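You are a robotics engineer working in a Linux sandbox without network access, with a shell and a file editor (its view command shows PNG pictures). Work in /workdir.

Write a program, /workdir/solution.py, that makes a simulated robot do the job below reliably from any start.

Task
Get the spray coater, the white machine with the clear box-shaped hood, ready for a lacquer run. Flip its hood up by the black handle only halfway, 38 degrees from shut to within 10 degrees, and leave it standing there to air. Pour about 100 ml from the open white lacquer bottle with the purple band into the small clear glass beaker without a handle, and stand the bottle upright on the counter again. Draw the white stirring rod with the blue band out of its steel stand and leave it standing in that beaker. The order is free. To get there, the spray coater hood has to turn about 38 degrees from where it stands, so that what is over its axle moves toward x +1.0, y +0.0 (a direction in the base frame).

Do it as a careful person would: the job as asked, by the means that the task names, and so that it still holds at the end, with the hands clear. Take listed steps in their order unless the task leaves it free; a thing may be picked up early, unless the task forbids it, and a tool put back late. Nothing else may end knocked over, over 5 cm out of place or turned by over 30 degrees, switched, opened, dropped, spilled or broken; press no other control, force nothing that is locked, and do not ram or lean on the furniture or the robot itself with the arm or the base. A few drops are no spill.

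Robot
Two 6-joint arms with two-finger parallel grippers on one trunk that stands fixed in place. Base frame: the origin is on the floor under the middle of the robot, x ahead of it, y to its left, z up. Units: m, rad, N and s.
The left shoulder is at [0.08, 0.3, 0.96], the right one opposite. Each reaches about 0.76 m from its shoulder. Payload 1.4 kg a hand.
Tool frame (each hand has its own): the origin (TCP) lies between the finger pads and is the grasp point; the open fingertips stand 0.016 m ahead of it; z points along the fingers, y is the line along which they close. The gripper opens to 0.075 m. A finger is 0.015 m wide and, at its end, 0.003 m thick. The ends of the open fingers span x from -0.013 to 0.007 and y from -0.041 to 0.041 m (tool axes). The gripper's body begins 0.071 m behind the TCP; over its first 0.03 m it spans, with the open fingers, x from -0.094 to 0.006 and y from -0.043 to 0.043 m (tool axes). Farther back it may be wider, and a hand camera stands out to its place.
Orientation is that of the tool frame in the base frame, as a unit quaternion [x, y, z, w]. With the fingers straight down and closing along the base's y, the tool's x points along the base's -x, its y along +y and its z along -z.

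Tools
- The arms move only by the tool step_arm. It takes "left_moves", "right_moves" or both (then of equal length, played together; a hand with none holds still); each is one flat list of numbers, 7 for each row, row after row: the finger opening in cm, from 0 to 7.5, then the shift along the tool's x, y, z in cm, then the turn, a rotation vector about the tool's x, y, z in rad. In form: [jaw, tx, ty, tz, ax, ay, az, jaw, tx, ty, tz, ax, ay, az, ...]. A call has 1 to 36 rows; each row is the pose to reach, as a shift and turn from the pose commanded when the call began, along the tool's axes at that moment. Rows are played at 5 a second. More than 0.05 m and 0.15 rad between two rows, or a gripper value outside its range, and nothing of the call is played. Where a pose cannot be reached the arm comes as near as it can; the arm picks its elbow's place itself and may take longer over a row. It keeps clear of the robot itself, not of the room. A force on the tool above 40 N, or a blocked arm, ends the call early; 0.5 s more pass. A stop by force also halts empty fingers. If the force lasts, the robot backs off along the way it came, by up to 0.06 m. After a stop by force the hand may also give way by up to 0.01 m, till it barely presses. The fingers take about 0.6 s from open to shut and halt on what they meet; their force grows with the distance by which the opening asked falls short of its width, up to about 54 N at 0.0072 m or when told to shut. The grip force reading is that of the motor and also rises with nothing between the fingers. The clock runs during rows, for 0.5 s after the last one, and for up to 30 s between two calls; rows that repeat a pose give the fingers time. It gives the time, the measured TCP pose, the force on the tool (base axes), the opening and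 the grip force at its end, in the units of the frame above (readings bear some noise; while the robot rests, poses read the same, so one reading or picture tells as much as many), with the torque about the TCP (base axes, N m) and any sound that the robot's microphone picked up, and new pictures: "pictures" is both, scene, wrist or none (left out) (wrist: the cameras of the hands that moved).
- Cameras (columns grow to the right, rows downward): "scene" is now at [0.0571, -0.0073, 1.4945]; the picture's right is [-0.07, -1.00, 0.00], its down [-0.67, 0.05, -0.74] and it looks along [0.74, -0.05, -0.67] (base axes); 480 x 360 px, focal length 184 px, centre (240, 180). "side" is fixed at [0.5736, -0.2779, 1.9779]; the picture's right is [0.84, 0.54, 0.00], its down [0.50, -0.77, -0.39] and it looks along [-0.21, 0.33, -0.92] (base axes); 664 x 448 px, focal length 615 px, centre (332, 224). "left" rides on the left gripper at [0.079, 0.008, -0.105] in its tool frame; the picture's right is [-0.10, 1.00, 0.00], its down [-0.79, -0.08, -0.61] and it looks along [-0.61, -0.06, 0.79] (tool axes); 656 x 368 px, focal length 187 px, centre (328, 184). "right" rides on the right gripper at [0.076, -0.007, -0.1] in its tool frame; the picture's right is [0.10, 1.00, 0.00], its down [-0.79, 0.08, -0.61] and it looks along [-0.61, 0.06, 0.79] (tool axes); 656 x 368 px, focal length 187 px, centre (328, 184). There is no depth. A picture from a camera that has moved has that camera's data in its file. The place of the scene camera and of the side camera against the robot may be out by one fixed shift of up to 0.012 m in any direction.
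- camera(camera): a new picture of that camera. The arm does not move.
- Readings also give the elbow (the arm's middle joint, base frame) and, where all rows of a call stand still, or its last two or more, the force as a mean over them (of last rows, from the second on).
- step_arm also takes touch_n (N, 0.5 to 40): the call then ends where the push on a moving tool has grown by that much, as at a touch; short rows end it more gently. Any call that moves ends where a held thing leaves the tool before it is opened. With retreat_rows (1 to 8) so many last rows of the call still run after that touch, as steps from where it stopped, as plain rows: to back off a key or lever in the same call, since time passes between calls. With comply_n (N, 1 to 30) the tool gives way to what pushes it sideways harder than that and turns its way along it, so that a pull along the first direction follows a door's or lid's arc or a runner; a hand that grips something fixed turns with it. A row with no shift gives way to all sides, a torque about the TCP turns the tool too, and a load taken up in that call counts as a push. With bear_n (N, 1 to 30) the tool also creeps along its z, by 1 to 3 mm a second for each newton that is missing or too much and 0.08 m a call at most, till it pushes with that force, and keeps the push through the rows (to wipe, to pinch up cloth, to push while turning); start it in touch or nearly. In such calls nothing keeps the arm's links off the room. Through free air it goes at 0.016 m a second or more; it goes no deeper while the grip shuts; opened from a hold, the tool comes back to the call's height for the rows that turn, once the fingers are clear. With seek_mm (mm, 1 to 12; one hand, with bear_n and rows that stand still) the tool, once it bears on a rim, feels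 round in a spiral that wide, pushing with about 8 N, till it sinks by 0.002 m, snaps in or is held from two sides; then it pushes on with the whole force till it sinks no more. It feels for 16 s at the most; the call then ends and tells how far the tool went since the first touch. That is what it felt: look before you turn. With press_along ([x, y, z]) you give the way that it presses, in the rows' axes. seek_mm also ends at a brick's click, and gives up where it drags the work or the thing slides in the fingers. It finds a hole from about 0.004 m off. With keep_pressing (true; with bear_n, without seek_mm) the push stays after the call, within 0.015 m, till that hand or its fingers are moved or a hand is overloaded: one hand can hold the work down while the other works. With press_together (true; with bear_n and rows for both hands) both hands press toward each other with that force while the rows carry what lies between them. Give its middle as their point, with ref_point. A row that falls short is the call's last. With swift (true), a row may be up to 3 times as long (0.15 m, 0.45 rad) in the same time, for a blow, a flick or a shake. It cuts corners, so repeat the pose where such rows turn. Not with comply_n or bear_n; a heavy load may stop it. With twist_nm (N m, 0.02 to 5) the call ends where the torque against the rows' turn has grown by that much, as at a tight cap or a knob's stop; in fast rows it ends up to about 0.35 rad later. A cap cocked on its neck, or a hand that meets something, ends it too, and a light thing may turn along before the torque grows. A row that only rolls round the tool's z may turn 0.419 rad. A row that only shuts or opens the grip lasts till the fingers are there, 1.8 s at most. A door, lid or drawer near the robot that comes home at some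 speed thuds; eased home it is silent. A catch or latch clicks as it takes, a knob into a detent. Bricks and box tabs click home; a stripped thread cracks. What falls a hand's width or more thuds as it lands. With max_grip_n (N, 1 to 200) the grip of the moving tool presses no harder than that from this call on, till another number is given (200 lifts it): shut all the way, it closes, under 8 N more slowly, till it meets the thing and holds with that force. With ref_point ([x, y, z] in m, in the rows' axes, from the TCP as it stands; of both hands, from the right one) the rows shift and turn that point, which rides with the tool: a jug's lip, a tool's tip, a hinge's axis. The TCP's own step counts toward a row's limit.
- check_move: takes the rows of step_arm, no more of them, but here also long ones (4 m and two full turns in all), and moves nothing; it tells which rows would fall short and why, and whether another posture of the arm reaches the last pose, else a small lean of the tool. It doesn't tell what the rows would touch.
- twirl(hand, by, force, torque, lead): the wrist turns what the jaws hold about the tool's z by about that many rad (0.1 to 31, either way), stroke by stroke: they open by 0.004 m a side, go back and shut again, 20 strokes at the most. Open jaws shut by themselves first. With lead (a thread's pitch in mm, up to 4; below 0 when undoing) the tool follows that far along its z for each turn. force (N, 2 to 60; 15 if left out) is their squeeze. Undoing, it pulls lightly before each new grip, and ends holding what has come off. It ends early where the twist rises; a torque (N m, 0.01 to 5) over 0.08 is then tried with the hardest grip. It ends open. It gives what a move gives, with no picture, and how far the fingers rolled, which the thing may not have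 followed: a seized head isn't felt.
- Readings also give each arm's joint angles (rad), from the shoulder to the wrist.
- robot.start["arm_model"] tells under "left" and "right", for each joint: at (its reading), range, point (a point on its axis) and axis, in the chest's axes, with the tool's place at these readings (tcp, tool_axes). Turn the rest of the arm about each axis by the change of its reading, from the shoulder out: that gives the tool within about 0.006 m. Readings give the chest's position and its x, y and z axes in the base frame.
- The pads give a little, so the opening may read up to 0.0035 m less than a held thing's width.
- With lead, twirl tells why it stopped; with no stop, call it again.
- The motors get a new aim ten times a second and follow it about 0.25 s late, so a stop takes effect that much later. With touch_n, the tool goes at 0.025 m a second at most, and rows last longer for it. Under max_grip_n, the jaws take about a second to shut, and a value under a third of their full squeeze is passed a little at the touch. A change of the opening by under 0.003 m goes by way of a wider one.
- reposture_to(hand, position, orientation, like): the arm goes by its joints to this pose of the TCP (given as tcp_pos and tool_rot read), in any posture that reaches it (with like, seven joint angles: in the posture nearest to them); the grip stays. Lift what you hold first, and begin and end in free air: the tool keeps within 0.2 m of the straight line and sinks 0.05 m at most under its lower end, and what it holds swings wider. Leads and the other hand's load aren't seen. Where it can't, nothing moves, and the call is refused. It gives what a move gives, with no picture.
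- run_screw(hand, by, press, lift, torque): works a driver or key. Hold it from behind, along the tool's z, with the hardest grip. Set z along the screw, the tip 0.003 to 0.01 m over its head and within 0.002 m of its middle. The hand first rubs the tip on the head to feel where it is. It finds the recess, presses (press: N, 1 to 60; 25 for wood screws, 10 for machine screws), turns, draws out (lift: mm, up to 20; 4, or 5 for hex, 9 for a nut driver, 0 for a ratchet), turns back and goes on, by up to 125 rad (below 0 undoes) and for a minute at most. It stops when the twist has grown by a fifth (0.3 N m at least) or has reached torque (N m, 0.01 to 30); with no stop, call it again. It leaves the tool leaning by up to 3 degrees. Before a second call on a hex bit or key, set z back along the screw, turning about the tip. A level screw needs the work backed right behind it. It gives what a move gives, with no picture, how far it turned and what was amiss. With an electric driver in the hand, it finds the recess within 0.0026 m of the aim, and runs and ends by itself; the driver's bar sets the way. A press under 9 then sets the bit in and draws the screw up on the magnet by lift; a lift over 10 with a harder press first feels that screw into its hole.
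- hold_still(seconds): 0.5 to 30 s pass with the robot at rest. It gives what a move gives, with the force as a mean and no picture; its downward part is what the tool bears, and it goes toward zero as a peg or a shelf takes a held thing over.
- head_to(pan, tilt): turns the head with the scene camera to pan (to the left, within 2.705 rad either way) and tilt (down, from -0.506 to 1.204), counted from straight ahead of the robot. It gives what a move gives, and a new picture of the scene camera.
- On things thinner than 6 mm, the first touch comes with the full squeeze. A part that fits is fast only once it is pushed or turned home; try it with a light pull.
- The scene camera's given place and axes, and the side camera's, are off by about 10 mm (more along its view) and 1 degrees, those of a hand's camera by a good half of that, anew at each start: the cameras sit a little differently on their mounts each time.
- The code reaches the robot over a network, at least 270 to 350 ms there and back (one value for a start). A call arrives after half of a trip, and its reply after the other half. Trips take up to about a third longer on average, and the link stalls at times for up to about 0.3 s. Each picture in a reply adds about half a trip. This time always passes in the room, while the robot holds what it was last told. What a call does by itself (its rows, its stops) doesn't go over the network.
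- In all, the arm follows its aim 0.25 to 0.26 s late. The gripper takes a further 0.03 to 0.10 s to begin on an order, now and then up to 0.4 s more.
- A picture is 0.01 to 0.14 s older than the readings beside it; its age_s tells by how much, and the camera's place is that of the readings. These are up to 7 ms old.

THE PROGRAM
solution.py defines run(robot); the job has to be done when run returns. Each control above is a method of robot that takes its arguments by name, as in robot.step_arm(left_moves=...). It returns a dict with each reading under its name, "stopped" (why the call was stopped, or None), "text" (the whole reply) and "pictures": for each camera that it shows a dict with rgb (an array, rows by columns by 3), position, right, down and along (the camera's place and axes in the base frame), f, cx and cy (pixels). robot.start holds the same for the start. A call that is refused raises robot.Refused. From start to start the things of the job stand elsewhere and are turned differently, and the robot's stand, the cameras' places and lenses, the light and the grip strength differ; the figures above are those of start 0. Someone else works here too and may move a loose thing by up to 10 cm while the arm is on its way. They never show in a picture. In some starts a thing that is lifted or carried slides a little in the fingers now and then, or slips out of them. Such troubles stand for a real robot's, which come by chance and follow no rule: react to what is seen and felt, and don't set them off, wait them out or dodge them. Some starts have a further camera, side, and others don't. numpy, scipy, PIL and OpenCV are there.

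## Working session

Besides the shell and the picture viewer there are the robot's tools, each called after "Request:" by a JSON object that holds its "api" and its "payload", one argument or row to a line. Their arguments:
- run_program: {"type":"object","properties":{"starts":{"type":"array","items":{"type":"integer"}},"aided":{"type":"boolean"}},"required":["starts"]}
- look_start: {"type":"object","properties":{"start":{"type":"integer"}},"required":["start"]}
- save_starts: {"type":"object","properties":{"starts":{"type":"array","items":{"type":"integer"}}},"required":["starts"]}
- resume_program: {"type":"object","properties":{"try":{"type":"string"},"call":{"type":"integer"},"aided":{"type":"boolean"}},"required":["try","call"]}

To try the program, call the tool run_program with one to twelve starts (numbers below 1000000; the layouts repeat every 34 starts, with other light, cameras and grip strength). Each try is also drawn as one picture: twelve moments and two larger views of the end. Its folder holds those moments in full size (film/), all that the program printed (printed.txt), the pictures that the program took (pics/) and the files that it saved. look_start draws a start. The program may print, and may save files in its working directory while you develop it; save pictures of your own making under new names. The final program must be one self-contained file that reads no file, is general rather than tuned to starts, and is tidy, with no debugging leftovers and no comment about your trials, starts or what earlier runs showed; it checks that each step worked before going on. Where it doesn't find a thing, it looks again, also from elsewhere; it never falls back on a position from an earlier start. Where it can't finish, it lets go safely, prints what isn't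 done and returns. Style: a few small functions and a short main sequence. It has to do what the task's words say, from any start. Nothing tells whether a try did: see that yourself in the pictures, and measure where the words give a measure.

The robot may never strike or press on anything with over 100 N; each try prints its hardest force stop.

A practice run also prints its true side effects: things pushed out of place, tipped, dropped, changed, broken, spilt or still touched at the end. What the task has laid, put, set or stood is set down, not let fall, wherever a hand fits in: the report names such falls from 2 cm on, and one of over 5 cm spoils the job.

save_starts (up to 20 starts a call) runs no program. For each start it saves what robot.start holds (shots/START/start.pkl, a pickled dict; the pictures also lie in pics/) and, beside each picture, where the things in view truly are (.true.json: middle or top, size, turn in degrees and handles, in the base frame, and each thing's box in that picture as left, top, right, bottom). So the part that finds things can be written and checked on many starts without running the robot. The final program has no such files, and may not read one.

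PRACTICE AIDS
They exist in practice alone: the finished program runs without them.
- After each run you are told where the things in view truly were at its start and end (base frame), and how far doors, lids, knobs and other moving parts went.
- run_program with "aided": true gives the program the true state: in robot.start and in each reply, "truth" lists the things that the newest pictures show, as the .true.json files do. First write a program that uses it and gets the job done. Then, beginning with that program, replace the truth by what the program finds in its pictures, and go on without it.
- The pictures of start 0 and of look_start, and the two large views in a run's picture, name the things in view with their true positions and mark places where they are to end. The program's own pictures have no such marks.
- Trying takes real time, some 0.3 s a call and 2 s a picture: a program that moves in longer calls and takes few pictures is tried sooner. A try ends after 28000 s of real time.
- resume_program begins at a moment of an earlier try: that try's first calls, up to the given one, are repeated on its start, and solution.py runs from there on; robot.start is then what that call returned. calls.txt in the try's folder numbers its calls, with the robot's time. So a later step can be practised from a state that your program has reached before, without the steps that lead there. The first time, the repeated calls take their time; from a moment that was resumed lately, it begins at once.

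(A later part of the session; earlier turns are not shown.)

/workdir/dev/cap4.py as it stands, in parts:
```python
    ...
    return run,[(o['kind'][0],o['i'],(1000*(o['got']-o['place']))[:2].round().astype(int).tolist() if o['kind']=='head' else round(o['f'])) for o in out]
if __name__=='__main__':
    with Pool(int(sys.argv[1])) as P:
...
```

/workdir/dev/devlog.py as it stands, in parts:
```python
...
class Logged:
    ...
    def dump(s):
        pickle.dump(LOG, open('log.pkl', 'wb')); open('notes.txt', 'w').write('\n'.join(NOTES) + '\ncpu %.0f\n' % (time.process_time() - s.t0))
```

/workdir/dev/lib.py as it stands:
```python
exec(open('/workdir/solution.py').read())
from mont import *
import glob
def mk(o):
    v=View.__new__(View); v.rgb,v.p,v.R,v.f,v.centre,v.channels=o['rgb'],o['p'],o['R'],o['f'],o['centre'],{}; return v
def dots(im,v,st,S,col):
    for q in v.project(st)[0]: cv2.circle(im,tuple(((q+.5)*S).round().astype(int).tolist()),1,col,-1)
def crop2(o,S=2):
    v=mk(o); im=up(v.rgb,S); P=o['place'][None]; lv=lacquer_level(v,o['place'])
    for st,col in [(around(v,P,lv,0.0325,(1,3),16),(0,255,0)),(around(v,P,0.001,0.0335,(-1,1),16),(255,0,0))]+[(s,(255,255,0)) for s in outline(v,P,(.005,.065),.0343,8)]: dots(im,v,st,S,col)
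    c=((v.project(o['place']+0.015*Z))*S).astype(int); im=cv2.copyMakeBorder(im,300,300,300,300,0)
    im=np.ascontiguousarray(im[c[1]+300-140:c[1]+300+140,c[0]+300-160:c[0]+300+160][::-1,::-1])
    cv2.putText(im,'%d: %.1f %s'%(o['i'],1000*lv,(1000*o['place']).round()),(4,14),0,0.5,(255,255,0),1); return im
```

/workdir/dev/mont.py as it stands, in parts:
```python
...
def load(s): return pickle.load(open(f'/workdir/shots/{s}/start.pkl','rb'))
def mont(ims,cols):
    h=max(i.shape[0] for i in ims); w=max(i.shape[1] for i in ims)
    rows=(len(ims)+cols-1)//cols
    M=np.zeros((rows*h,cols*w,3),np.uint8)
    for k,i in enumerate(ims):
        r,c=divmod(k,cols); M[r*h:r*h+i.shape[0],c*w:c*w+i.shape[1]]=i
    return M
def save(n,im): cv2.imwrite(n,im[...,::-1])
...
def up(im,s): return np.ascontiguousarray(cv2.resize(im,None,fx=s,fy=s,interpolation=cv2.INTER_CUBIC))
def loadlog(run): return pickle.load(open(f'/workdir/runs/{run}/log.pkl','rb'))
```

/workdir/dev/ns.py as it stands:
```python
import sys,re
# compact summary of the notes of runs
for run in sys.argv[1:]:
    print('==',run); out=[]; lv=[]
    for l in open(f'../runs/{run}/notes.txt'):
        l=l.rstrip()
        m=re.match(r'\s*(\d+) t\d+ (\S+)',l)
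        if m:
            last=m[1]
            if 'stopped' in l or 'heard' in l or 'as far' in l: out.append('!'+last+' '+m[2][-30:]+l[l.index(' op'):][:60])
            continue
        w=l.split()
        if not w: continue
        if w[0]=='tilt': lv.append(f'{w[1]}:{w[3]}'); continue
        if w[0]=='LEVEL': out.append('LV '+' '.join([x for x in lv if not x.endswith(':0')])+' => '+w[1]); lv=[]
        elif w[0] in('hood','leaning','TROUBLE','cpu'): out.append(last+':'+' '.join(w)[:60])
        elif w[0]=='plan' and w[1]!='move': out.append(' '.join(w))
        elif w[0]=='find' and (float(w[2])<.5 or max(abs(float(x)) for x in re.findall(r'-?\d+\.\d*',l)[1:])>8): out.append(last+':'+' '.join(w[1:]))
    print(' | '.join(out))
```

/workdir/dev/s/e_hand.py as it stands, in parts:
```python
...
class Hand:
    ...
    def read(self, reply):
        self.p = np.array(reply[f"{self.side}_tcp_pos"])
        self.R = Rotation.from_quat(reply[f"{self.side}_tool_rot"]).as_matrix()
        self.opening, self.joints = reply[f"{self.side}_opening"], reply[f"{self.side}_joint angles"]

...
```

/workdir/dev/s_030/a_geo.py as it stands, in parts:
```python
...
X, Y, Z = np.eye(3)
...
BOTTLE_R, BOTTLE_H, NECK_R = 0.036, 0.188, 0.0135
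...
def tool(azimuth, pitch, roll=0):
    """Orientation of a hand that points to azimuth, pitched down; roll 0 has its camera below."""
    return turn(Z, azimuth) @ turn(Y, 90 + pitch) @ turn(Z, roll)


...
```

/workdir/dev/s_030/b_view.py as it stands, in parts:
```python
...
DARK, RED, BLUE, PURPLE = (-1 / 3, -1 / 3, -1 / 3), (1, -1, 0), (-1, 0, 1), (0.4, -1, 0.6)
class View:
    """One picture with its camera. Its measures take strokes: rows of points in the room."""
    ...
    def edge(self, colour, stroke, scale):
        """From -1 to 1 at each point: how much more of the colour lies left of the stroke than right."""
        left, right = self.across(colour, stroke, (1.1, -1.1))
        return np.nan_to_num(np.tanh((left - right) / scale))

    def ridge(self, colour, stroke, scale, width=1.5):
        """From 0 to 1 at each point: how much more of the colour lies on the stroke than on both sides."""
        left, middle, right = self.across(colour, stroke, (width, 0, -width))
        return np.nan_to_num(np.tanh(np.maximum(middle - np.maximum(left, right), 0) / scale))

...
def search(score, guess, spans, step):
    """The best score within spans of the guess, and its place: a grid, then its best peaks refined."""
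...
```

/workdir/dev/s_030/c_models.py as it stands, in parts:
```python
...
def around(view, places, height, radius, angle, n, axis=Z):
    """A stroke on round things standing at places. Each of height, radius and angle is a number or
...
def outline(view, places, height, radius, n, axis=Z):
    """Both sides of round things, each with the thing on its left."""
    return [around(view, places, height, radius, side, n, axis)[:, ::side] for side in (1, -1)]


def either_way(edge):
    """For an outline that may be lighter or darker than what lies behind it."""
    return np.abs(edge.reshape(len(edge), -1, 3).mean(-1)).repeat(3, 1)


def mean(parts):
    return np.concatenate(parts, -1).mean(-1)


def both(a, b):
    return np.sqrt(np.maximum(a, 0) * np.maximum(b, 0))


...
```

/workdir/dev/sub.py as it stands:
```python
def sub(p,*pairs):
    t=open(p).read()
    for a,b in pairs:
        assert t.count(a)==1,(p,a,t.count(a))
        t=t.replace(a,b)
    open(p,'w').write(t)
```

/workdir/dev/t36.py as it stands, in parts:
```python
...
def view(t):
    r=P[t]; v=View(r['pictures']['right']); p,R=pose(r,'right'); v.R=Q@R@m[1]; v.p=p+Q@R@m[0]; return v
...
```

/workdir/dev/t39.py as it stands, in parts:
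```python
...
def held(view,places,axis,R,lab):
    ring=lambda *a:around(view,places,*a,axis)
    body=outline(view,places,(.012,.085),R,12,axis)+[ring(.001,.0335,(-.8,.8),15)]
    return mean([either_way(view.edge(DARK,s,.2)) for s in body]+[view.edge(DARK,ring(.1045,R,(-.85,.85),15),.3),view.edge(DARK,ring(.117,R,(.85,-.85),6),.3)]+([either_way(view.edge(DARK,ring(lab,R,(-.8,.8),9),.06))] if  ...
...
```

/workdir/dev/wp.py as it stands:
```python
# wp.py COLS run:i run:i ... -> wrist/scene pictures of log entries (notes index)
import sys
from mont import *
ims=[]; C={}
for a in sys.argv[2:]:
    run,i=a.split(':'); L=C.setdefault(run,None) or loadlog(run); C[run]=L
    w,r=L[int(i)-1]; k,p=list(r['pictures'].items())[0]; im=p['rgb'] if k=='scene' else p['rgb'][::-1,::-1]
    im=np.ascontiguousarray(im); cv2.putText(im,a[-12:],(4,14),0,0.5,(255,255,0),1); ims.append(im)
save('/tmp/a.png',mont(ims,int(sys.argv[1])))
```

```bash
cd /workdir/dev; grep -n -B1 ' held ' ../runs/030_start228391/notes.txt | head -8 | cut -c1-200; grep -n -B1 ' held ' ../runs/032_start520115/notes.txt | cut -c1-180 | head -12;  python3 ns.py 032_start520115; cat ../runs/032_start520115/printed.txt; python3 wp.py 2 032_start228391:13 032_start228391:19 032_start228391:44 032_start228391:56
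```

```text
38- 18 t38 attempt/persist/raise_hood/pour_lacquer/look/picture l p[ 544   -5 1038] lag[ 5 -1 53] sag[-5.5 -7.1  1.2] op69.3 
39:      held 0.52 [71.1  0.  32.5] 20.2
--
50- 26 t54 attempt/persist/raise_hood/pour_lacquer/persist/pour/look/picture l p[ 414   33 1058] lag[ 5 -5 58] sag[-7.1 -8.  -0.2] op69.3 
51:      held 0.57 [70.7  0.  34.4] 20.9
--
56- 28 t58 attempt/persist/raise_hood/pour_lacquer/persist/pour/look/picture l p[ 418   33 1070] lag[ 2 -3 55] sag[-6.5 -7.2 -0.2] op69.3 
57:      held 0.55 [70.7  0.  34.4] 20.9
69- 35 t94 attempt/persist/pour_lacquer/look/picture* r p[ 482 -107 1051] lag[ 9  4 59] sag[ 4.8 -9.1 -0.1] op70.7 
70:      held 0.7 [72.3  0.  29.2] 20.0
--
75- 38 t98 attempt/persist/pour_lacquer/persist/pour/travel/move* r p[ 504  -84 1129] lag[ 0  1 10] sag[ 0.9 -1.3  0.2] op0.1 
76: 39 t99 attempt/persist/pour_lacquer/persist/pour/travel/move/let_go/move r p[ 504  -84 1128] lag[0 0 0] sag[0. 0. 0.] op0.1 stopped in row 1 (right hand): the held thing left t
77:      TROUBLE stopped in row 1 (right hand): the held thing left the tool; the commanded pose is now the measured one
78:      TROUBLE stopped in row 1 (right hand): the held thing left the tool; the commanded pose is now the measured one
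--
111- 55 t135 attempt/persist/pour_lacquer/look/picture* r p[ 515  -95 1054] lag[ 8  3 59] sag[ 5.  -8.9 -0.5] op69.3 
112:      held 0.68 [71.5  0.  30.5] 21.1
--
156- 97 t180 attempt/persist/pour_lacquer/persist/pour/look/picture r p[ 399   73 1074] lag[-1  0 22] sag[ 3.3 -3.   1.7] op69.2 
== 032_start520115
plan reach the handle ['left', 90] room 58 | 15:hood 11.9 aim 13.1 drag 6 | 16:hood 24.4 aim 25.4 drag 6.0 | 17:hood 37.2 aim 37.9 drag 6.0 | plan take the bottle and pour ['right', 20, 20] room 21 | 24:bottle 0.86 [-6.3 -9.4 1. ] | plan pour ['right', np.float64(19.988540844097383), 8, 1] room 22 | !39 t/pour/travel/move/let_go/move op0.1 stopped in row 1 (right hand): the held thing left th | 39:TROUBLE stopped in row 1 (right hand): the held thing left t | 39:TROUBLE stopped in row 1 (right hand): the held thing left t | plan take the bottle and pour ['right', 20, 10] room 21 | 46:bottle 0.76 [-11.6 -1.5 -1.5] | plan pour ['right', np.float64(21.145915590261648), 64, -1] room 21 | plan reach the rod ['left', 0] room 61 | plan put the rod into the beaker [-15, 12, 0.13, 0.035] room 35 | LV 77.8:4.5 77.8:7.5 77.8:9.5 77.8:10.5 78.6:13.0 78.6:14.5 79.4:16.5 79.4:18.0 80.2:20.0 80.2:21.5 81.0:24.5 81.0:25.5 81.8:26.0 82.6:30.0 => 32.0 | 197:leaning 0.56 [-53.2 14.8 174.2 -2.2] | 198:cpu 57
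Trying again, as stopped in row 1 (right hand): the held thing left the tool; the commanded pose is now the measured one.
```

View /tmp/a.png

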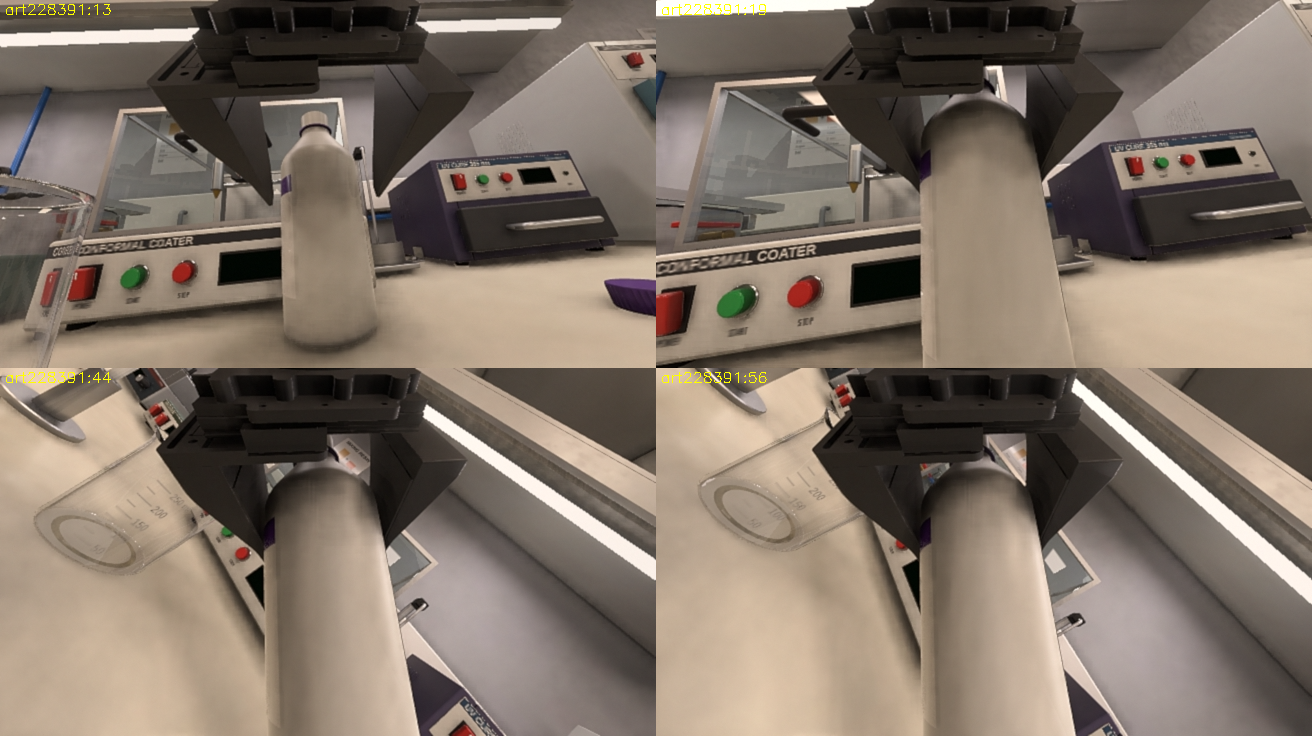

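```bash
cd /workdir/dev; sed -n 58,125p ../runs/032_start520115/notes.txt | cut -c1-190 | sed 's#attempt/persist/##'; ls ../runs/032_start520115; sed -n 30,42p ../runs/032_start520115/calls.txt | cut -c1-250
```

```text
      coater 0.25
      look right shift [-12.8 -24.4 -23.6] twist [-4.3  4.4  1. ]
      find bottle 0.7 [-4.7 -3.4 -1.5]
 27 t84 pour_lacquer/take/move r p[ 479 -107 1004] lag[3 1 3] sag[ 0.4 -0.4 -0. ] op75.1 
 28 t85 pour_lacquer/take/set_jaw r p[ 479 -108 1005] lag[3 1 3] sag[ 0.3 -0.4  0.2] op70.7 
 29 t87 pour_lacquer/move r p[ 468 -112 1009] lag[13  5 52] sag[ 4.  -7.7  0.1] op70.7 
 30 t88 pour_lacquer/move* r p[ 471 -112 1019] lag[12  5 51] sag[ 4.2 -8.   0. ] op70.7 
 31 t89 pour_lacquer/move* r p[ 473 -111 1025] lag[12  5 55] sag[ 4.3 -8.6 -0.2] op70.7 
 32 t90 pour_lacquer/move* r p[ 476 -109 1036] lag[10  4 54] sag[ 4.4 -8.6 -0.3] op70.7 
 33 t92 pour_lacquer/move* r p[ 478 -108 1042] lag[10  4 57] sag[ 4.7 -9.  -0.3] op70.7 
 34 t92 pour_lacquer/move* r p[ 482 -107 1051] lag[ 9  4 59] sag[ 4.7 -9.1 -0.2] op70.7 
 35 t94 pour_lacquer/look/picture* r p[ 482 -107 1051] lag[ 9  4 59] sag[ 4.8 -9.1 -0.1] op70.7 
      held 0.7 [72.3  0.  29.2] 20.0
      look right shift [-12.8 -24.4 -23.6] twist [-4.3  4.4  1. ]
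      plan pour ['right', np.float64(19.988540844097383), 8, 1] room 22
      plan move [] room 43
 37 t96 pour_lacquer/persist/pour/travel/move* r p[ 489  -98 1082] lag[ 8  4 43] sag[ 3.9 -6.7 -0.3] op70.7 
 38 t98 pour_lacquer/persist/pour/travel/move* r p[ 504  -84 1129] lag[ 0  1 10] sag[ 0.9 -1.3  0.2] op0.1 
 39 t99 pour_lacquer/persist/pour/travel/move/let_go/move r p[ 504  -84 1128] lag[0 0 0] sag[0. 0. 0.] op0.1 stopped in row 1 (right hand): the held thing left the tool; the 
      TROUBLE stopped in row 1 (right hand): the held thing left the tool; the commanded pose is now the measured one
      TROUBLE stopped in row 1 (right hand): the held thing left the tool; the commanded pose is now the measured one
      plan move [] room 32
 40 t103 survey/park/travel/move r p[ 262 -385 1101] lag[ 0 -1  3] sag[ 0.3 -0.1 -0.1] op0.1 
      coater 0.68
      spot hood 0.96 37.5
      spot rod 0.68 [480. 298. 900.]
      spot beaker 0.79 [497.6  22.2 900. ]
      spot bottle 0.57 [ 505.8 -108.8  900. ]
      coater 0.68
      spot hood 0.96 37.4
      spot rod 0.69 [479.8 297.8 900. ]
      spot beaker 0.8 [498.1  22.5 900. ]
      spot bottle 0.57 [ 505.8 -108.5  900. ]
      plan take the bottle and pour ['right', 20, 10] room 21
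      plan move [] room 73
 43 t114 pour_lacquer/take/travel/move r p[ 387 -132 1027] lag[-1  3 -2] sag[-0.4  0.6  0.2] op75.0 
 44 t116 pour_lacquer/take/look/picture r p[ 387 -132 1026] lag[-2  2 -2] sag[-0.4  0.4  0.1] op75.0 
      coater 0.38
      look right shift [ -3.  -14.3 -24. ] twist [-5.1  4.2  0.8]
      find bottle 0.83 [4.7 0.6 2.1]
 45 t120 pour_lacquer/take/move r p[ 455 -101 1025] lag[1 0 0] sag[-0.   0.1  0. ] op75.0 
 46 t121 pour_lacquer/take/look/picture r p[ 455 -101 1025] lag[ 1 -1  0] sag[-0.1  0.2  0.1] op75.0 
      coater 0.31
      look right shift [-12.7 -13.5 -24.8] twist [-4.8  4.5  1.2]
      find bottle 0.76 [-11.6  -1.5  -1.5]
 47 t125 pour_lacquer/take/move r p[ 509  -96 1004] lag[ 4 -1  1] sag[ 0.1 -0.5 -0.1] op75.0 
 48 t126 pour_lacquer/take/set_jaw r p[ 509  -96 1003] lag[3 0 2] sag[ 0.2 -0.4 -0. ] op69.3 
 49 t128 pour_lacquer/move r p[ 504 -100 1009] lag[11  3 53] sag[ 4.1 -7.7 -0.5] op69.3 
 50 t129 pour_lacquer/move* r p[ 505 -100 1019] lag[12  4 53] sag[ 4.5 -8.2 -0.4] op69.3 
 51 t130 pour_lacquer/move* r p[ 507  -99 1028] lag[11  4 54] sag[ 4.7 -8.4 -0.5] op69.3 
 52 t131 pour_lacquer/move* r p[ 510  -97 1037] lag[ 9  3 56] sag[ 4.7 -8.4 -0.6] op69.3 
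 53 t133 pour_lacquer/move* r p[ 511  -96 1044] lag[10  3 59] sag[ 5.  -8.9 -0.8] op69.3 
 54 t134 pour_lacquer/move* r p[ 515  -95 1054] lag[ 8  3 59] sag[ 5.  -9.  -0.5] op69.3 
 55 t135 pour_lacquer/look/picture* r p[ 515  -95 1054] lag[ 8  3 59] sag[ 5.  -8.9 -0.5] op69.3 
      held 0.68 [71.5  0.  30.5] 21.1
      look right shift [-12.7 -13.5 -24.8] twist [-4.8  4.5  1.2]
      plan pour ['right', np.float64(21.145915590261648), 64, -1] room 21
      plan move [] room 43
 57 t137 pour_lacquer/persist/pour/travel/move* r p[ 502  -93 1080] lag[ 3  1 42] sag[ 3.9 -6.6 -0.6] op69.2 
 58 t138 pour_lacquer/persist/pour/travel/move* r p[ 484  -93 1087] lag[ 3  0 44] sag[ 4.4 -6.9 -0.7] op69.2 
 59 t139 pour_lacquer/persist/pour/travel/move* r p[ 468  -93 1098] lag[ 2  1 41] sag[ 4.5 -6.4 -0.7] op69.2 
 60 t140 pour_lacquer/persist/pour/travel/move* r p[ 450  -92 1109] lag[ 2  0 39] sag[ 4.6 -6.1 -0.7] op69.2 
 61 t141 pour_lacquer/persist/pour/travel/move* r p[ 432  -93 1120] lag[ 2  0 38] sag[ 4.7 -5.9 -0.8] op69.2 
 62 t142 pour_lacquer/persist/pour/travel/move* r p[ 414  -91 1132] lag[ 2 -1 34] sag[ 4.7 -5.5 -0.9] op69.2 
 63 t144 pour_lacquer/persist/pour/travel/move* r p[ 397  -91 1139] lag[ 2 -1 36] sag[ 5.  -5.3 -0.9] op69.2 
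 64 t145 pour_lacquer/persist/pour/travel/move* r p[ 379  -91 1146] lag[ 1 -1 37] sag[ 5.5 -5.4 -0.9] op69.2 
 65 t146 pour_lacquer/persist/pour/travel/move* r p[ 379  -84 1149] lag[ 3  2 34] sag[ 5.  -5.1  0. ] op69.2 
 66 t147 pour_lacquer/persist/pour/travel/move* r p[ 380  -74 1146] lag[ 5  3 35] sag[ 5.3 -5.4 -0.3] op69.2 
calls.txt
film
film.png
log.pkl
notes.txt
pics
printed.txt
solution.py
30 89.3 s reposture_to
31 90.4 s reposture_to
32 91.5 s reposture_to
33 92.5 s reposture_to
34 93.6 s reposture_to
35 94.0 s camera
36 96.1 s reposture_to
37 97.7 s reposture_to
38 98.7 s step_arm
39 102.7 s step_arm
40 104.0 s head_to
41 107.3 s head_to
42 114.4 s step_arm
```

```bash
cd /workdir/runs; grep -l 'slipped\|left the tool' */notes.txt; for r in $(grep -l 'slipped\|left the tool' */notes.txt); do echo == $r; grep -B3 -m1 'slipped\|left the tool' $r | cut -c1-200| sed 's#attempt/persist/##'; done
```

```text
028_start28/notes.txt
028_start31/notes.txt
032_start520115/notes.txt
== 028_start28/notes.txt
      MISLEAD pour [ 21.8 -50.2   0. ]
      plan pour ['right', np.float64(21.077160654845947), 72, -1] room 19
      plan move [] room 36
 37 t106 pour_lacquer/persist/pour/pour/travel/move r p[ 453 -104 1150] lag[0 0 0] sag[0. 0. 0.] op0.2 stopped in row 8 (right hand): the held thing left the tool; the commanded pose i
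== 028_start31/notes.txt
 24 t59 raise_hood/pour_lacquer/move/let_go/move r p[ 557 -227 1072] lag[0 1 0] sag[-0.  0. -0.] op24.6 
 25 t61 raise_hood/pour_lacquer/move/let_go/set_jaw r p[ 557 -227 1072] lag[0 1 0] sag[-0.  0. -0.] op75.1 
 26 t63 raise_hood/pour_lacquer/move/let_go/move r p[ 488 -237 1091] lag[-3 -2 -2] sag[-0.   0.5  0.2] op75.1 
      TROUBLE the bottle slipped out of the fingers
== 032_start520115/notes.txt
      plan move [] room 43
 37 t96 pour_lacquer/persist/pour/travel/move* r p[ 489  -98 1082] lag[ 8  4 43] sag[ 3.9 -6.7 -0.3] op70.7 
 38 t98 pour_lacquer/persist/pour/travel/move* r p[ 504  -84 1129] lag[ 0  1 10] sag[ 0.9 -1.3  0.2] op0.1 
 39 t99 pour_lacquer/persist/pour/travel/move/let_go/move r p[ 504  -84 1128] lag[0 0 0] sag[0. 0. 0.] op0.1 stopped in row 1 (right hand): the held thing left the tool; the commanded 
```

```bash
cd /workdir/dev; cat > h1.py <<'EOF'
# dataset of held-bottle pictures
from lib import *
import os, re
D=[]
for d in sorted(glob.glob('/workdir/runs/0[23]*')):
    run=os.path.basename(d)
    if not os.path.exists(d+'/notes.txt') or not os.path.exists(d+'/log.pkl'): continue
    lines=open(d+'/notes.txt').read().split('\n')
    if not any(' held ' in l and l.startswith('      held') for l in lines): continue
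    L=loadlog(run); start=L[0][1]; cams={}
    last=None; k=0
    for l in lines:
        m=re.match(r'\s*(\d+) t\d+ (\S+) ([lr]) ',l)
        if m: last=(int(m[1]),m[2],m[3]); continue
        if l.startswith('      plan take the bottle'):
            pitch=int(re.findall(r"', (\d+),",l)[0]); k=0
        if l.startswith('      held'):
            nums=[float(x) for x in re.findall(r'-?\d+\.?\d*',l)]
            side='left' if last[2]=='l' else 'right'
            if side not in cams:
                v=View(start['pictures'][side]); p=np.array(start[side+'_tcp_pos']); R=Rotation.from_quat(start[side+'_tool_rot']).as_matrix()
                v.p,v.R=R.T@(v.p-p),R.T@v.R
                cams[side]=v.p+search(partial(finger_score,v),np.zeros(3),[0.02]*3,0.002)[1],v.R
            r=L[last[0]-1+last[1].endswith('*')][1]
            v=View(r['pictures'][side])
            D.append(dict(run=run,i=last[0],k=k,where=last[1].split('/')[-3],rgb=v.rgb,f=v.f,centre=v.centre,p=cams[side][0],R=cams[side][1],score=nums[0],foot=np.array(nums[1:4])/1000,pitch=nums[4],pitch0=pitch,side=side))
            k+=1
    print(run,len(D),flush=True)
pickle.dump(D,open('/tmp/held.pkl','wb'))
EOF
time python3 h1.py | tail -3; ls -la /tmp/held.pkl; free -g; df -h /tmp /workdir
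```

```text
029_start973820 887
030_start215297 911
030_start226441 935
               total        used        free      shared  buff/cache   available
Mem:               3           0           1           0           1           3
Swap:              0           0           0
Filesystem      Size  Used Avail Use% Mounted on
/dev/vda        252G  6.4G   75G   8% /
/dev/vda        252G  6.4G   75G   8% /Traceback (most recent call last):
  File "/workdir/dev/h1.py", line 25, in <module>
    v=View(r['pictures'][side])
           ~~~~~~~~~~~~~^^^^^^
KeyError: 'left'

real	0m8.924s
user	0m6.610s
sys	0m2.016s
ls: cannot access '/tmp/held.pkl': No such file or directory
```

```bash
cd /workdir/dev; grep -B3 -m2 ' held ' ../runs/030_start227429/notes.txt | cut -c1-150; python3 - <<'EOF'
from sub import sub
sub('h1.py',("            v=View(r['pictures'][side])\n","            if side not in r['pictures']: print('skip',run,last); continue\n            if k>2 and k%4 and nums[0]>0.42: k+=1; continue\n            v=View(r['pictures'][side])\n"))
EOF
time python3 h1.py | grep -e skip -e 032; ls -la /tmp/held.pkl
```

```text
skip 030_start228391 (36, 'attempt/persist/raise_hood/pour_lacquer/persist/pour/look/picture/handle_stop', 'l')
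skip 030_start228391 (50, 'attempt/persist/raise_hood/pour_lacquer/persist/pour/look/picture/handle_stop', 'l')
032_start228391 457
032_start27 467
032_start520115 477
-rw-r--r-- 1 agent agent 345579824 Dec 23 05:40 /tmp/held.pklgrep: ../runs/030_start227429/notes.txt: No such file or directory

real	0m10.140s
user	0m8.408s
sys	0m1.742s
```

```bash
cd /workdir/dev; cat > h2.py <<'EOF'
from lib import *
D=pickle.load(open('/tmp/held.pkl','rb'))
runs={}
for n,o in enumerate(D): runs.setdefault(o['run'],[]).append(n)
for r,ns in runs.items():
    def hgt(o):
        ax=Z@tool(0,o['pitch']); return -o['foot']@ax*1000
    print(r,'p0',D[ns[0]]['pitch0'],'n',ns[0],' '.join('%.0f(%.2f)'%(hgt(D[n]),D[n]['score']) for n in ns[:5]+ns[-2:]))
EOF
python3 h2.py
```

```text
020_start236 p0 20 n 0 79(0.54) 79(0.59) 79(0.61) 79(0.63) 79(0.61) 79(0.66) 79(0.53)
020_start309 p0 20 n 8 74(0.48) 77(0.48) 74(0.52) 74(0.55) 74(0.60) 74(0.57) 74(0.49)
020_start344 p0 20 n 17 79(0.60) 79(0.64) 79(0.70) 79(0.72) 79(0.74) 79(0.72) 79(0.70)
020_start418 p0 20 n 25 79(0.56) 79(0.65) 79(0.64) 79(0.70) 79(0.70) 79(0.75) 79(0.80)
020_start523 p0 20 n 33 84(0.44) 84(0.51) 84(0.52) 84(0.54) 84(0.51) 84(0.51) 84(0.52)
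020_start631 p0 20 n 41 79(0.58) 78(0.57) 79(0.54) 79(0.60) 79(0.59) 79(0.61) 79(0.49)
021_start278821 p0 20 n 50 81(0.65) 81(0.59) 80(0.61) 81(0.65) 81(0.66) 81(0.71) 81(0.60)
021_start285949 p0 20 n 59 78(0.61) 79(0.62) 79(0.61) 79(0.66) 79(0.66) 79(0.70) 79(0.67)
021_start33675 p0 20 n 67 54(0.36) 82(0.54) 82(0.57) 82(0.52) 81(0.51) 82(0.49) 79(0.37)
021_start400803 p0 20 n 75 82(0.41) 82(0.57) 82(0.63) 82(0.63) 82(0.66) 82(0.69) 81(0.41)
021_start520115 p0 20 n 84 82(0.71) 89(0.52) 89(0.52) 90(0.53) 90(0.47) 90(0.47) 89(0.41)
021_start591884 p0 20 n 94 81(0.49) 82(0.41) 82(0.45) 82(0.47) 82(0.50) 82(0.54) 81(0.54)
025_start22 p0 20 n 102 78(0.52) 77(0.54) 78(0.46) 77(0.49) 78(0.53) 77(0.56) 77(0.57)
025_start23 p0 20 n 111 79(0.60) 79(0.60) 80(0.62) 80(0.65) 79(0.69) 79(0.77) 79(0.78)
025_start24 p0 20 n 120 80(0.67) 85(0.65) 91(0.59) 92(0.54) 92(0.54) 92(0.55) 93(0.56)
025_start25 p0 20 n 129 79(0.64) 79(0.77) 79(0.68) 79(0.70) 79(0.69) 79(0.78) 79(0.66)
025_start27 p0 20 n 138 81(0.48) 81(0.58) 80(0.48) 81(0.52) 81(0.59) 81(0.63) 81(0.63)
025_start520115 p0 20 n 147 78(0.63) 78(0.66) 88(0.78) 93(0.67) 93(0.72) 93(0.70) 93(0.55)
028_start27 p0 20 n 158 81(0.47) 81(0.59) 81(0.51) 82(0.57) 81(0.60) 81(0.62) 82(0.60)
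028_start28 p0 20 n 167 85(0.53) 80(0.69) 80(0.62) 80(0.67) 80(0.68) 81(0.74) 80(0.76)
028_start29 p0 20 n 176 81(0.56) 81(0.60) 81(0.59) 81(0.62) 81(0.66) 81(0.68) 81(0.46)
028_start30 p0 20 n 185 82(0.65) 85(0.51) 82(0.68) 82(0.70) 82(0.71) 82(0.76) 82(0.76)
028_start31 p0 20 n 194 83(0.63) 83(0.73) 83(0.67) 83(0.70) 83(0.71) 83(0.71) 83(0.75)
028_start33 p0 20 n 203 78(0.62) 79(0.69) 79(0.73) 79(0.72) 79(0.76) 79(0.80) 79(0.77)
029_start19728 p0 20 n 212 80(0.62) 80(0.67) 80(0.62) 80(0.64) 80(0.65) 80(0.61) 80(0.65)
029_start227429 p0 20 n 220 84(0.34) 84(0.40) 86(0.43) 86(0.45) 85(0.49) 85(0.50) 84(0.33)
029_start393989 p0 20 n 229 80(0.59) 81(0.59) 81(0.54) 81(0.60) 81(0.64) 81(0.72) 81(0.57)
029_start50568 p0 20 n 238 80(0.57) 80(0.65) 81(0.65) 81(0.62) 81(0.65) 81(0.65) 81(0.65)
029_start540765 p0 20 n 246 84(0.53) 83(0.53) 81(0.56) 81(0.62) 82(0.56) 82(0.60) 81(0.61)
029_start58763 p0 20 n 254 81(0.43) 81(0.62) 81(0.65) 81(0.66) 81(0.70) 81(0.69) 81(0.71)
029_start593974 p0 20 n 263 82(0.56) 82(0.59) 82(0.64) 82(0.65) 82(0.61) 82(0.64) 81(0.47)
029_start64821 p0 20 n 272 81(0.52) 81(0.55) 80(0.62) 81(0.63) 81(0.62) 80(0.73) 81(0.59)
029_start750828 p0 20 n 281 80(0.63) 80(0.64) 80(0.63) 80(0.65) 80(0.73) 80(0.75) 80(0.78)
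029_start828459 p0 20 n 289 79(0.51) 79(0.60) 79(0.61) 79(0.63) 79(0.64) 79(0.61) 79(0.65)
029_start875224 p0 20 n 297 81(0.73) 81(0.76) 81(0.73) 81(0.76) 81(0.74) 81(0.71) 81(0.63)
029_start973820 p0 20 n 306 80(0.59) 80(0.56) 80(0.59) 81(0.61) 80(0.67) 81(0.70) 80(0.67)
030_start215297 p0 20 n 314 80(0.28) 82(0.36) 83(0.36) 82(0.36) 82(0.37) 82(0.32) 84(0.27)
030_start226441 p0 20 n 338 80(0.50) 80(0.61) 80(0.59) 80(0.63) 80(0.56) 80(0.59) 80(0.56)
030_start228391 p0 20 n 346 78(0.52) 78(0.57) 78(0.55) 78(0.54) 100(0.49) 100(0.50) 100(0.46)
030_start287223 p0 20 n 355 85(0.50) 83(0.67) 84(0.66) 83(0.67) 83(0.74) 83(0.74) 83(0.74)
030_start517147 p0 9 n 362 106(0.61) 108(0.65) 108(0.61) 108(0.65) 108(0.67) 107(0.57) 108(0.58)
030_start608690 p0 20 n 370 81(0.47) 81(0.49) 81(0.52) 81(0.49) 81(0.53) 81(0.57) 82(0.56)
030_start656189 p0 20 n 378 80(0.62) 80(0.79) 80(0.76) 80(0.78) 80(0.84) 80(0.83) 80(0.80)
030_start750639 p0 20 n 387 81(0.47) 81(0.53) 81(0.56) 81(0.53) 81(0.57) 81(0.59) 80(0.60)
030_start761469 p0 20 n 395 76(0.63) 82(0.73) 83(0.78) 86(0.79) 86(0.77) 86(0.78) 86(0.79)
030_start845932 p0 20 n 403 81(0.43) 81(0.45) 81(0.49) 81(0.47) 81(0.52) 81(0.55) 81(0.41)
030_start907561 p0 20 n 412 82(0.57) 82(0.76) 82(0.75) 82(0.75) 82(0.80) 82(0.88) 81(0.55)
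030_start954634 p0 20 n 421 76(0.51) 77(0.66) 77(0.66) 77(0.72) 77(0.68) 76(0.65) 76(0.67)
032_start228391 p0 20 n 430 103(0.33) 105(0.31) 104(0.30) 83(0.30) 88(0.32) 105(0.39) 106(0.37)
032_start27 p0 20 n 457 79(0.45) 80(0.52) 80(0.53) 80(0.60) 80(0.55) 80(0.56) 79(0.41)
032_start520115 p0 20 n 467 78(0.70) 78(0.68) 78(0.75) 78(0.69) 78(0.75) 78(0.81) 78(0.69)
```

```bash
cd /workdir/dev; cat > h3.py <<'EOF'
from lib import *
D=pickle.load(open('/tmp/held.pkl','rb'))
def show(o,foot=None,pitch=None,S=1,marks=True):
    v=mk(o); im=up(v.rgb,S); foot=o['foot'] if foot is None else foot; ax=Z@tool(0,o['pitch'] if pitch is None else pitch); P=foot[None]
    if marks:
      for st,col in [(around(v,P,h,r,(-1,1),9,ax),(255,0,0)) for h,r in ((.001,.0335),(.1045,.036),(.117,.036),(.135,.036),(.1716,.0148))]+[(s,(255,255,0)) for hh,rr in (((.012,.128),.036),((.143,.164),(.0315,.0165))) for s in outline(v,P,hh,rr,6,ax)]: dots(im,v,st,S,col)
    im=np.ascontiguousarray(im[::-1,::-1][:,170*S:490*S]); cv2.putText(im,o['run'][-9:]+' %d %.2f'%(o['i'],o['score']),(4,14),0,0.5,(255,255,0),1); return im
if __name__=='__main__':
    save('/tmp/a.png',mont([show(D[int(n)]) for n in sys.argv[2:]],int(sys.argv[1])))
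EOF
python3 h3.py 5 67 314 316 220 430 431 455 353 362 124 152 378 412 84 457
```

```text
(no output)
```

View /tmp/a.png

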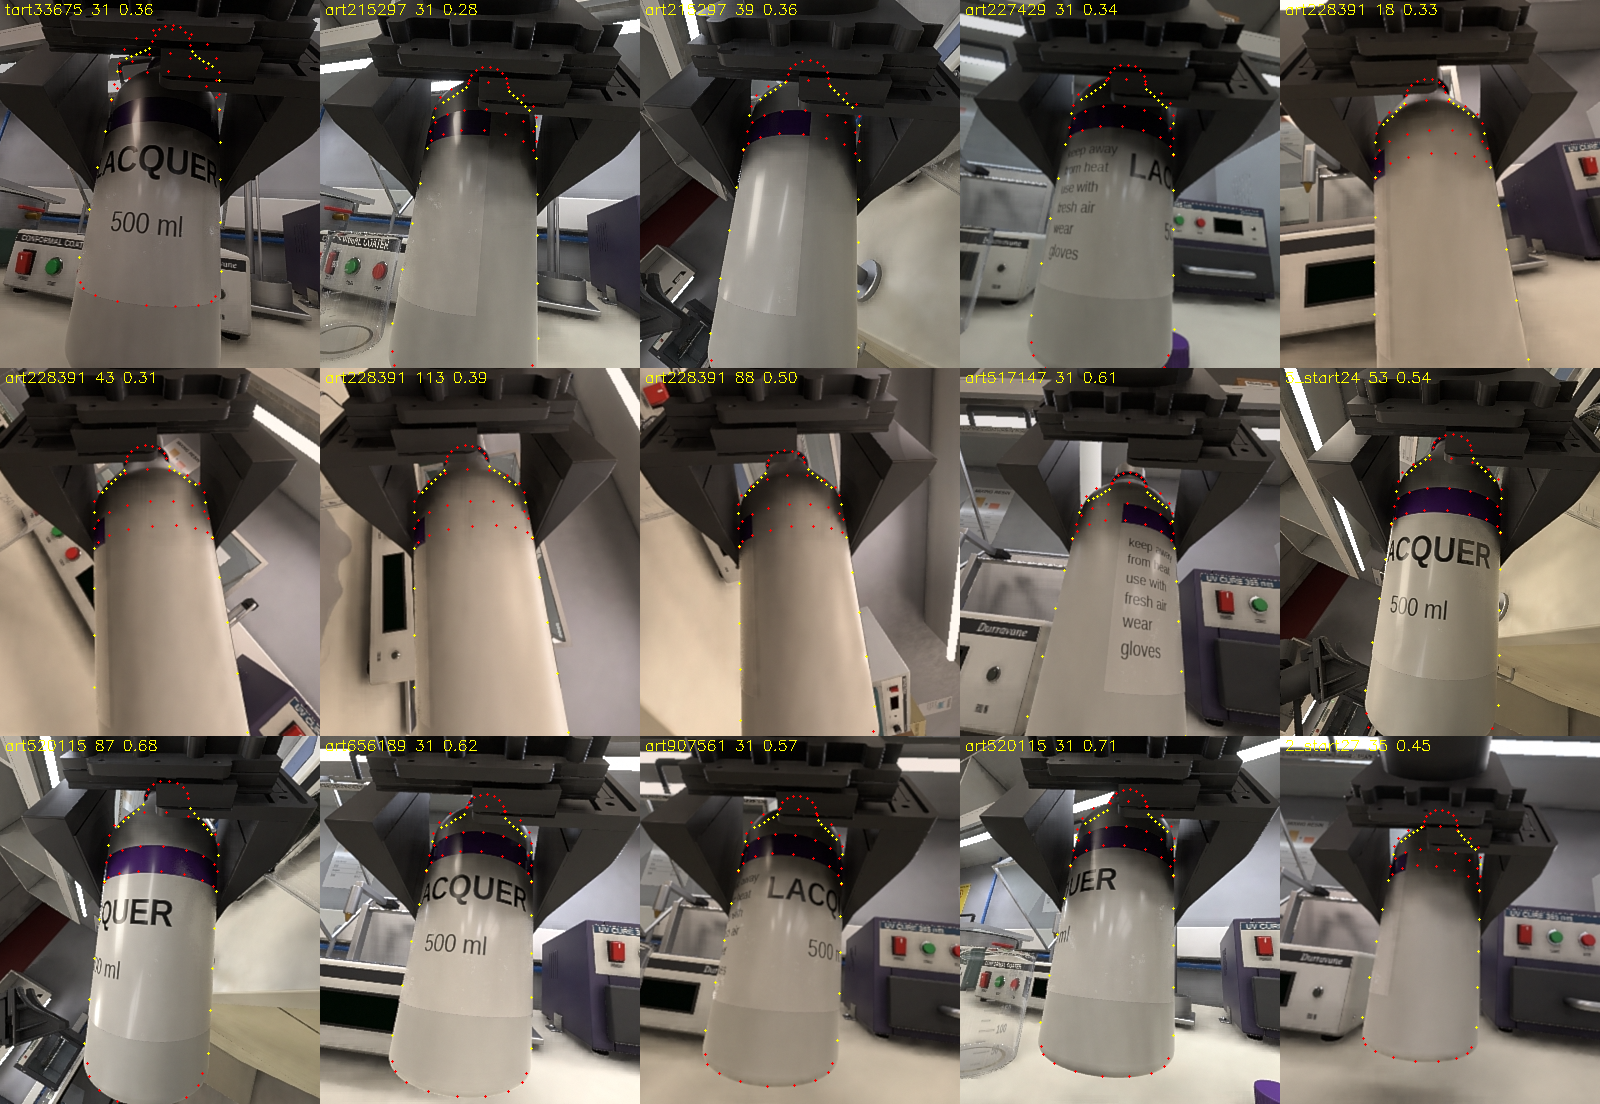

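```bash
cd /workdir/dev; cat > h4.py <<'EOF'
from lib import *
D=pickle.load(open('/tmp/held.pkl','rb'))
runs={}
for n,o in enumerate(D): runs.setdefault(o['run'],[]).append(n)
ims=[]
for r,ns in list(runs.items())[24:48:2]:
    o=D[ns[-3]]; im=o['rgb'][::-1,::-1]
    pur=(np.log(im+np.float32(15))@np.float32(PURPLE))>0.15
    left=pur[:,:260].sum()>pur[:,400:].sum()
    im=im[:300,:340] if left else im[:300,316:]
    im=up(im,1.2); cv2.putText(im,r[-9:]+' %d'%o['i'],(4,14),0,0.5,(255,255,0),1); ims.append(im)
save('/tmp/a.png',mont(ims,4))
EOF
python3 h4.py
```

```text
(no output)
```

View /tmp/a.png

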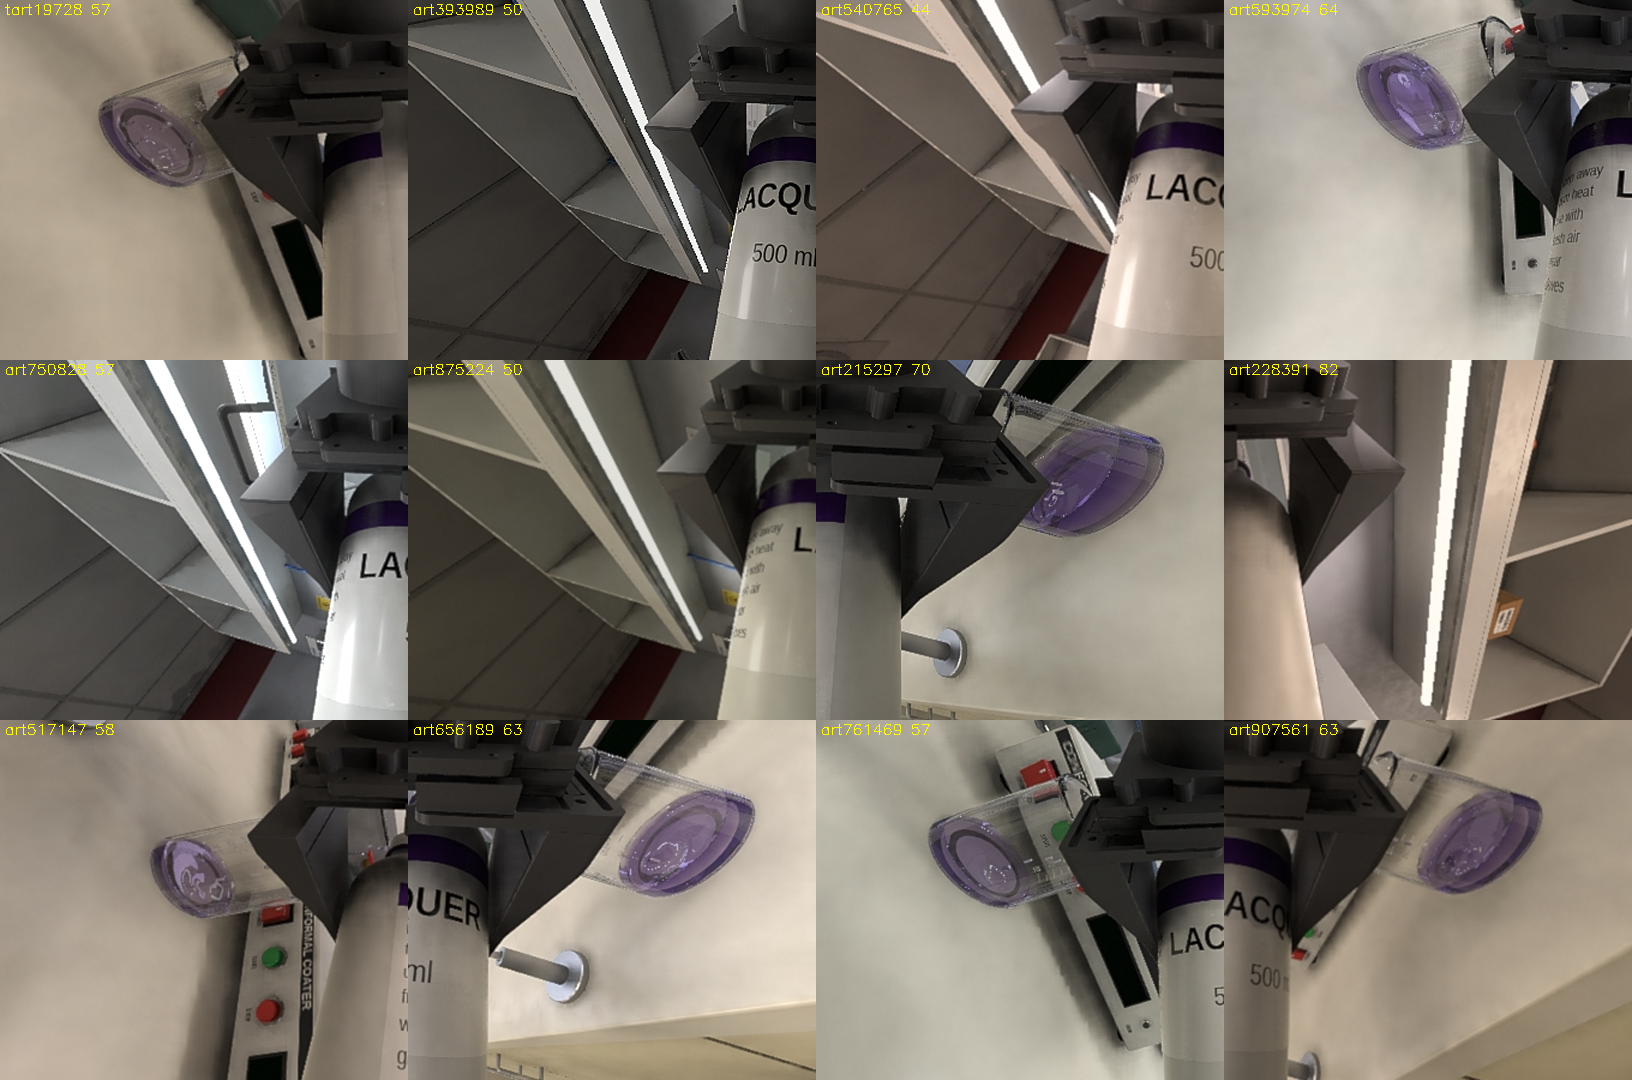

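```bash
cd /workdir/dev; cat > h5.py <<'EOF'
from lib import *
import matplotlib; matplotlib.use('Agg'); import matplotlib.pyplot as plt
D=pickle.load(open('/tmp/held.pkl','rb'))
def feats(view,places,axis):
    ring = partial(around, view, places, axis=axis)
    foot = mean([either_way(view.edge(DARK, ring(0.001, 0.0335, (-0.8, 0.8), 15), 0.2))])
    collar = mean([view.ridge(DARK, ring(0.1716, 0.0148, (-0.9, 0.9), 12), 0.6, 3)])
    low=view.edge(PURPLE, ring(0.1045, BOTTLE_R, (-0.85, 0.85), 18), 0.2); high=-view.edge(PURPLE, ring(0.117, BOTTLE_R, (-0.85, 0.85), 18), 0.2)
    b=np.sort(both(low,high),1)[:,-2:].mean(1)
    sh=mean([either_way(view.edge(DARK, s, 0.2)) for s in outline(view, places, (0.138, 0.158), (0.034, 0.021), 6,axis)])
    return dict(foot=foot,collar=collar,band=b,shoulder=sh)
if __name__=='__main__':
    ns=[int(a) for a in sys.argv[1:]]
    fig,A=plt.subplots(4,4,figsize=(16,11))
    for n,a in zip(ns,A.flat):
        o=D[n]; v=mk(o); ax=Z@tool(0,o['pitch']); h0=-o['foot']@ax; H=np.arange(.05,.14,.001)
        F=feats(v,o['foot']-(H-h0)[:,None]*ax,np.tile(ax,(len(H),1)))
        for k,f in F.items(): a.plot(1000*H,f,label=k)
        a.axvline(1000*h0,c='k'); a.set_title('%d %s %d'%(n,o['run'],o['i'])); a.set_ylim(0,1)
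    A[0,0].legend(); plt.tight_layout(); plt.savefig('/tmp/a.png',dpi=85)
EOF
python3 h5.py 67 314 316 220 430 431 433 455 353 362 124 152 378 457 75 403
```

```text
Traceback (most recent call last):
  File "/workdir/dev/h5.py", line 2, in <module>
    import matplotlib; matplotlib.use('Agg'); import matplotlib.pyplot as plt
    ^^^^^^^^^^^^^^^^^
ModuleNotFoundError: No module named 'matplotlib'
```

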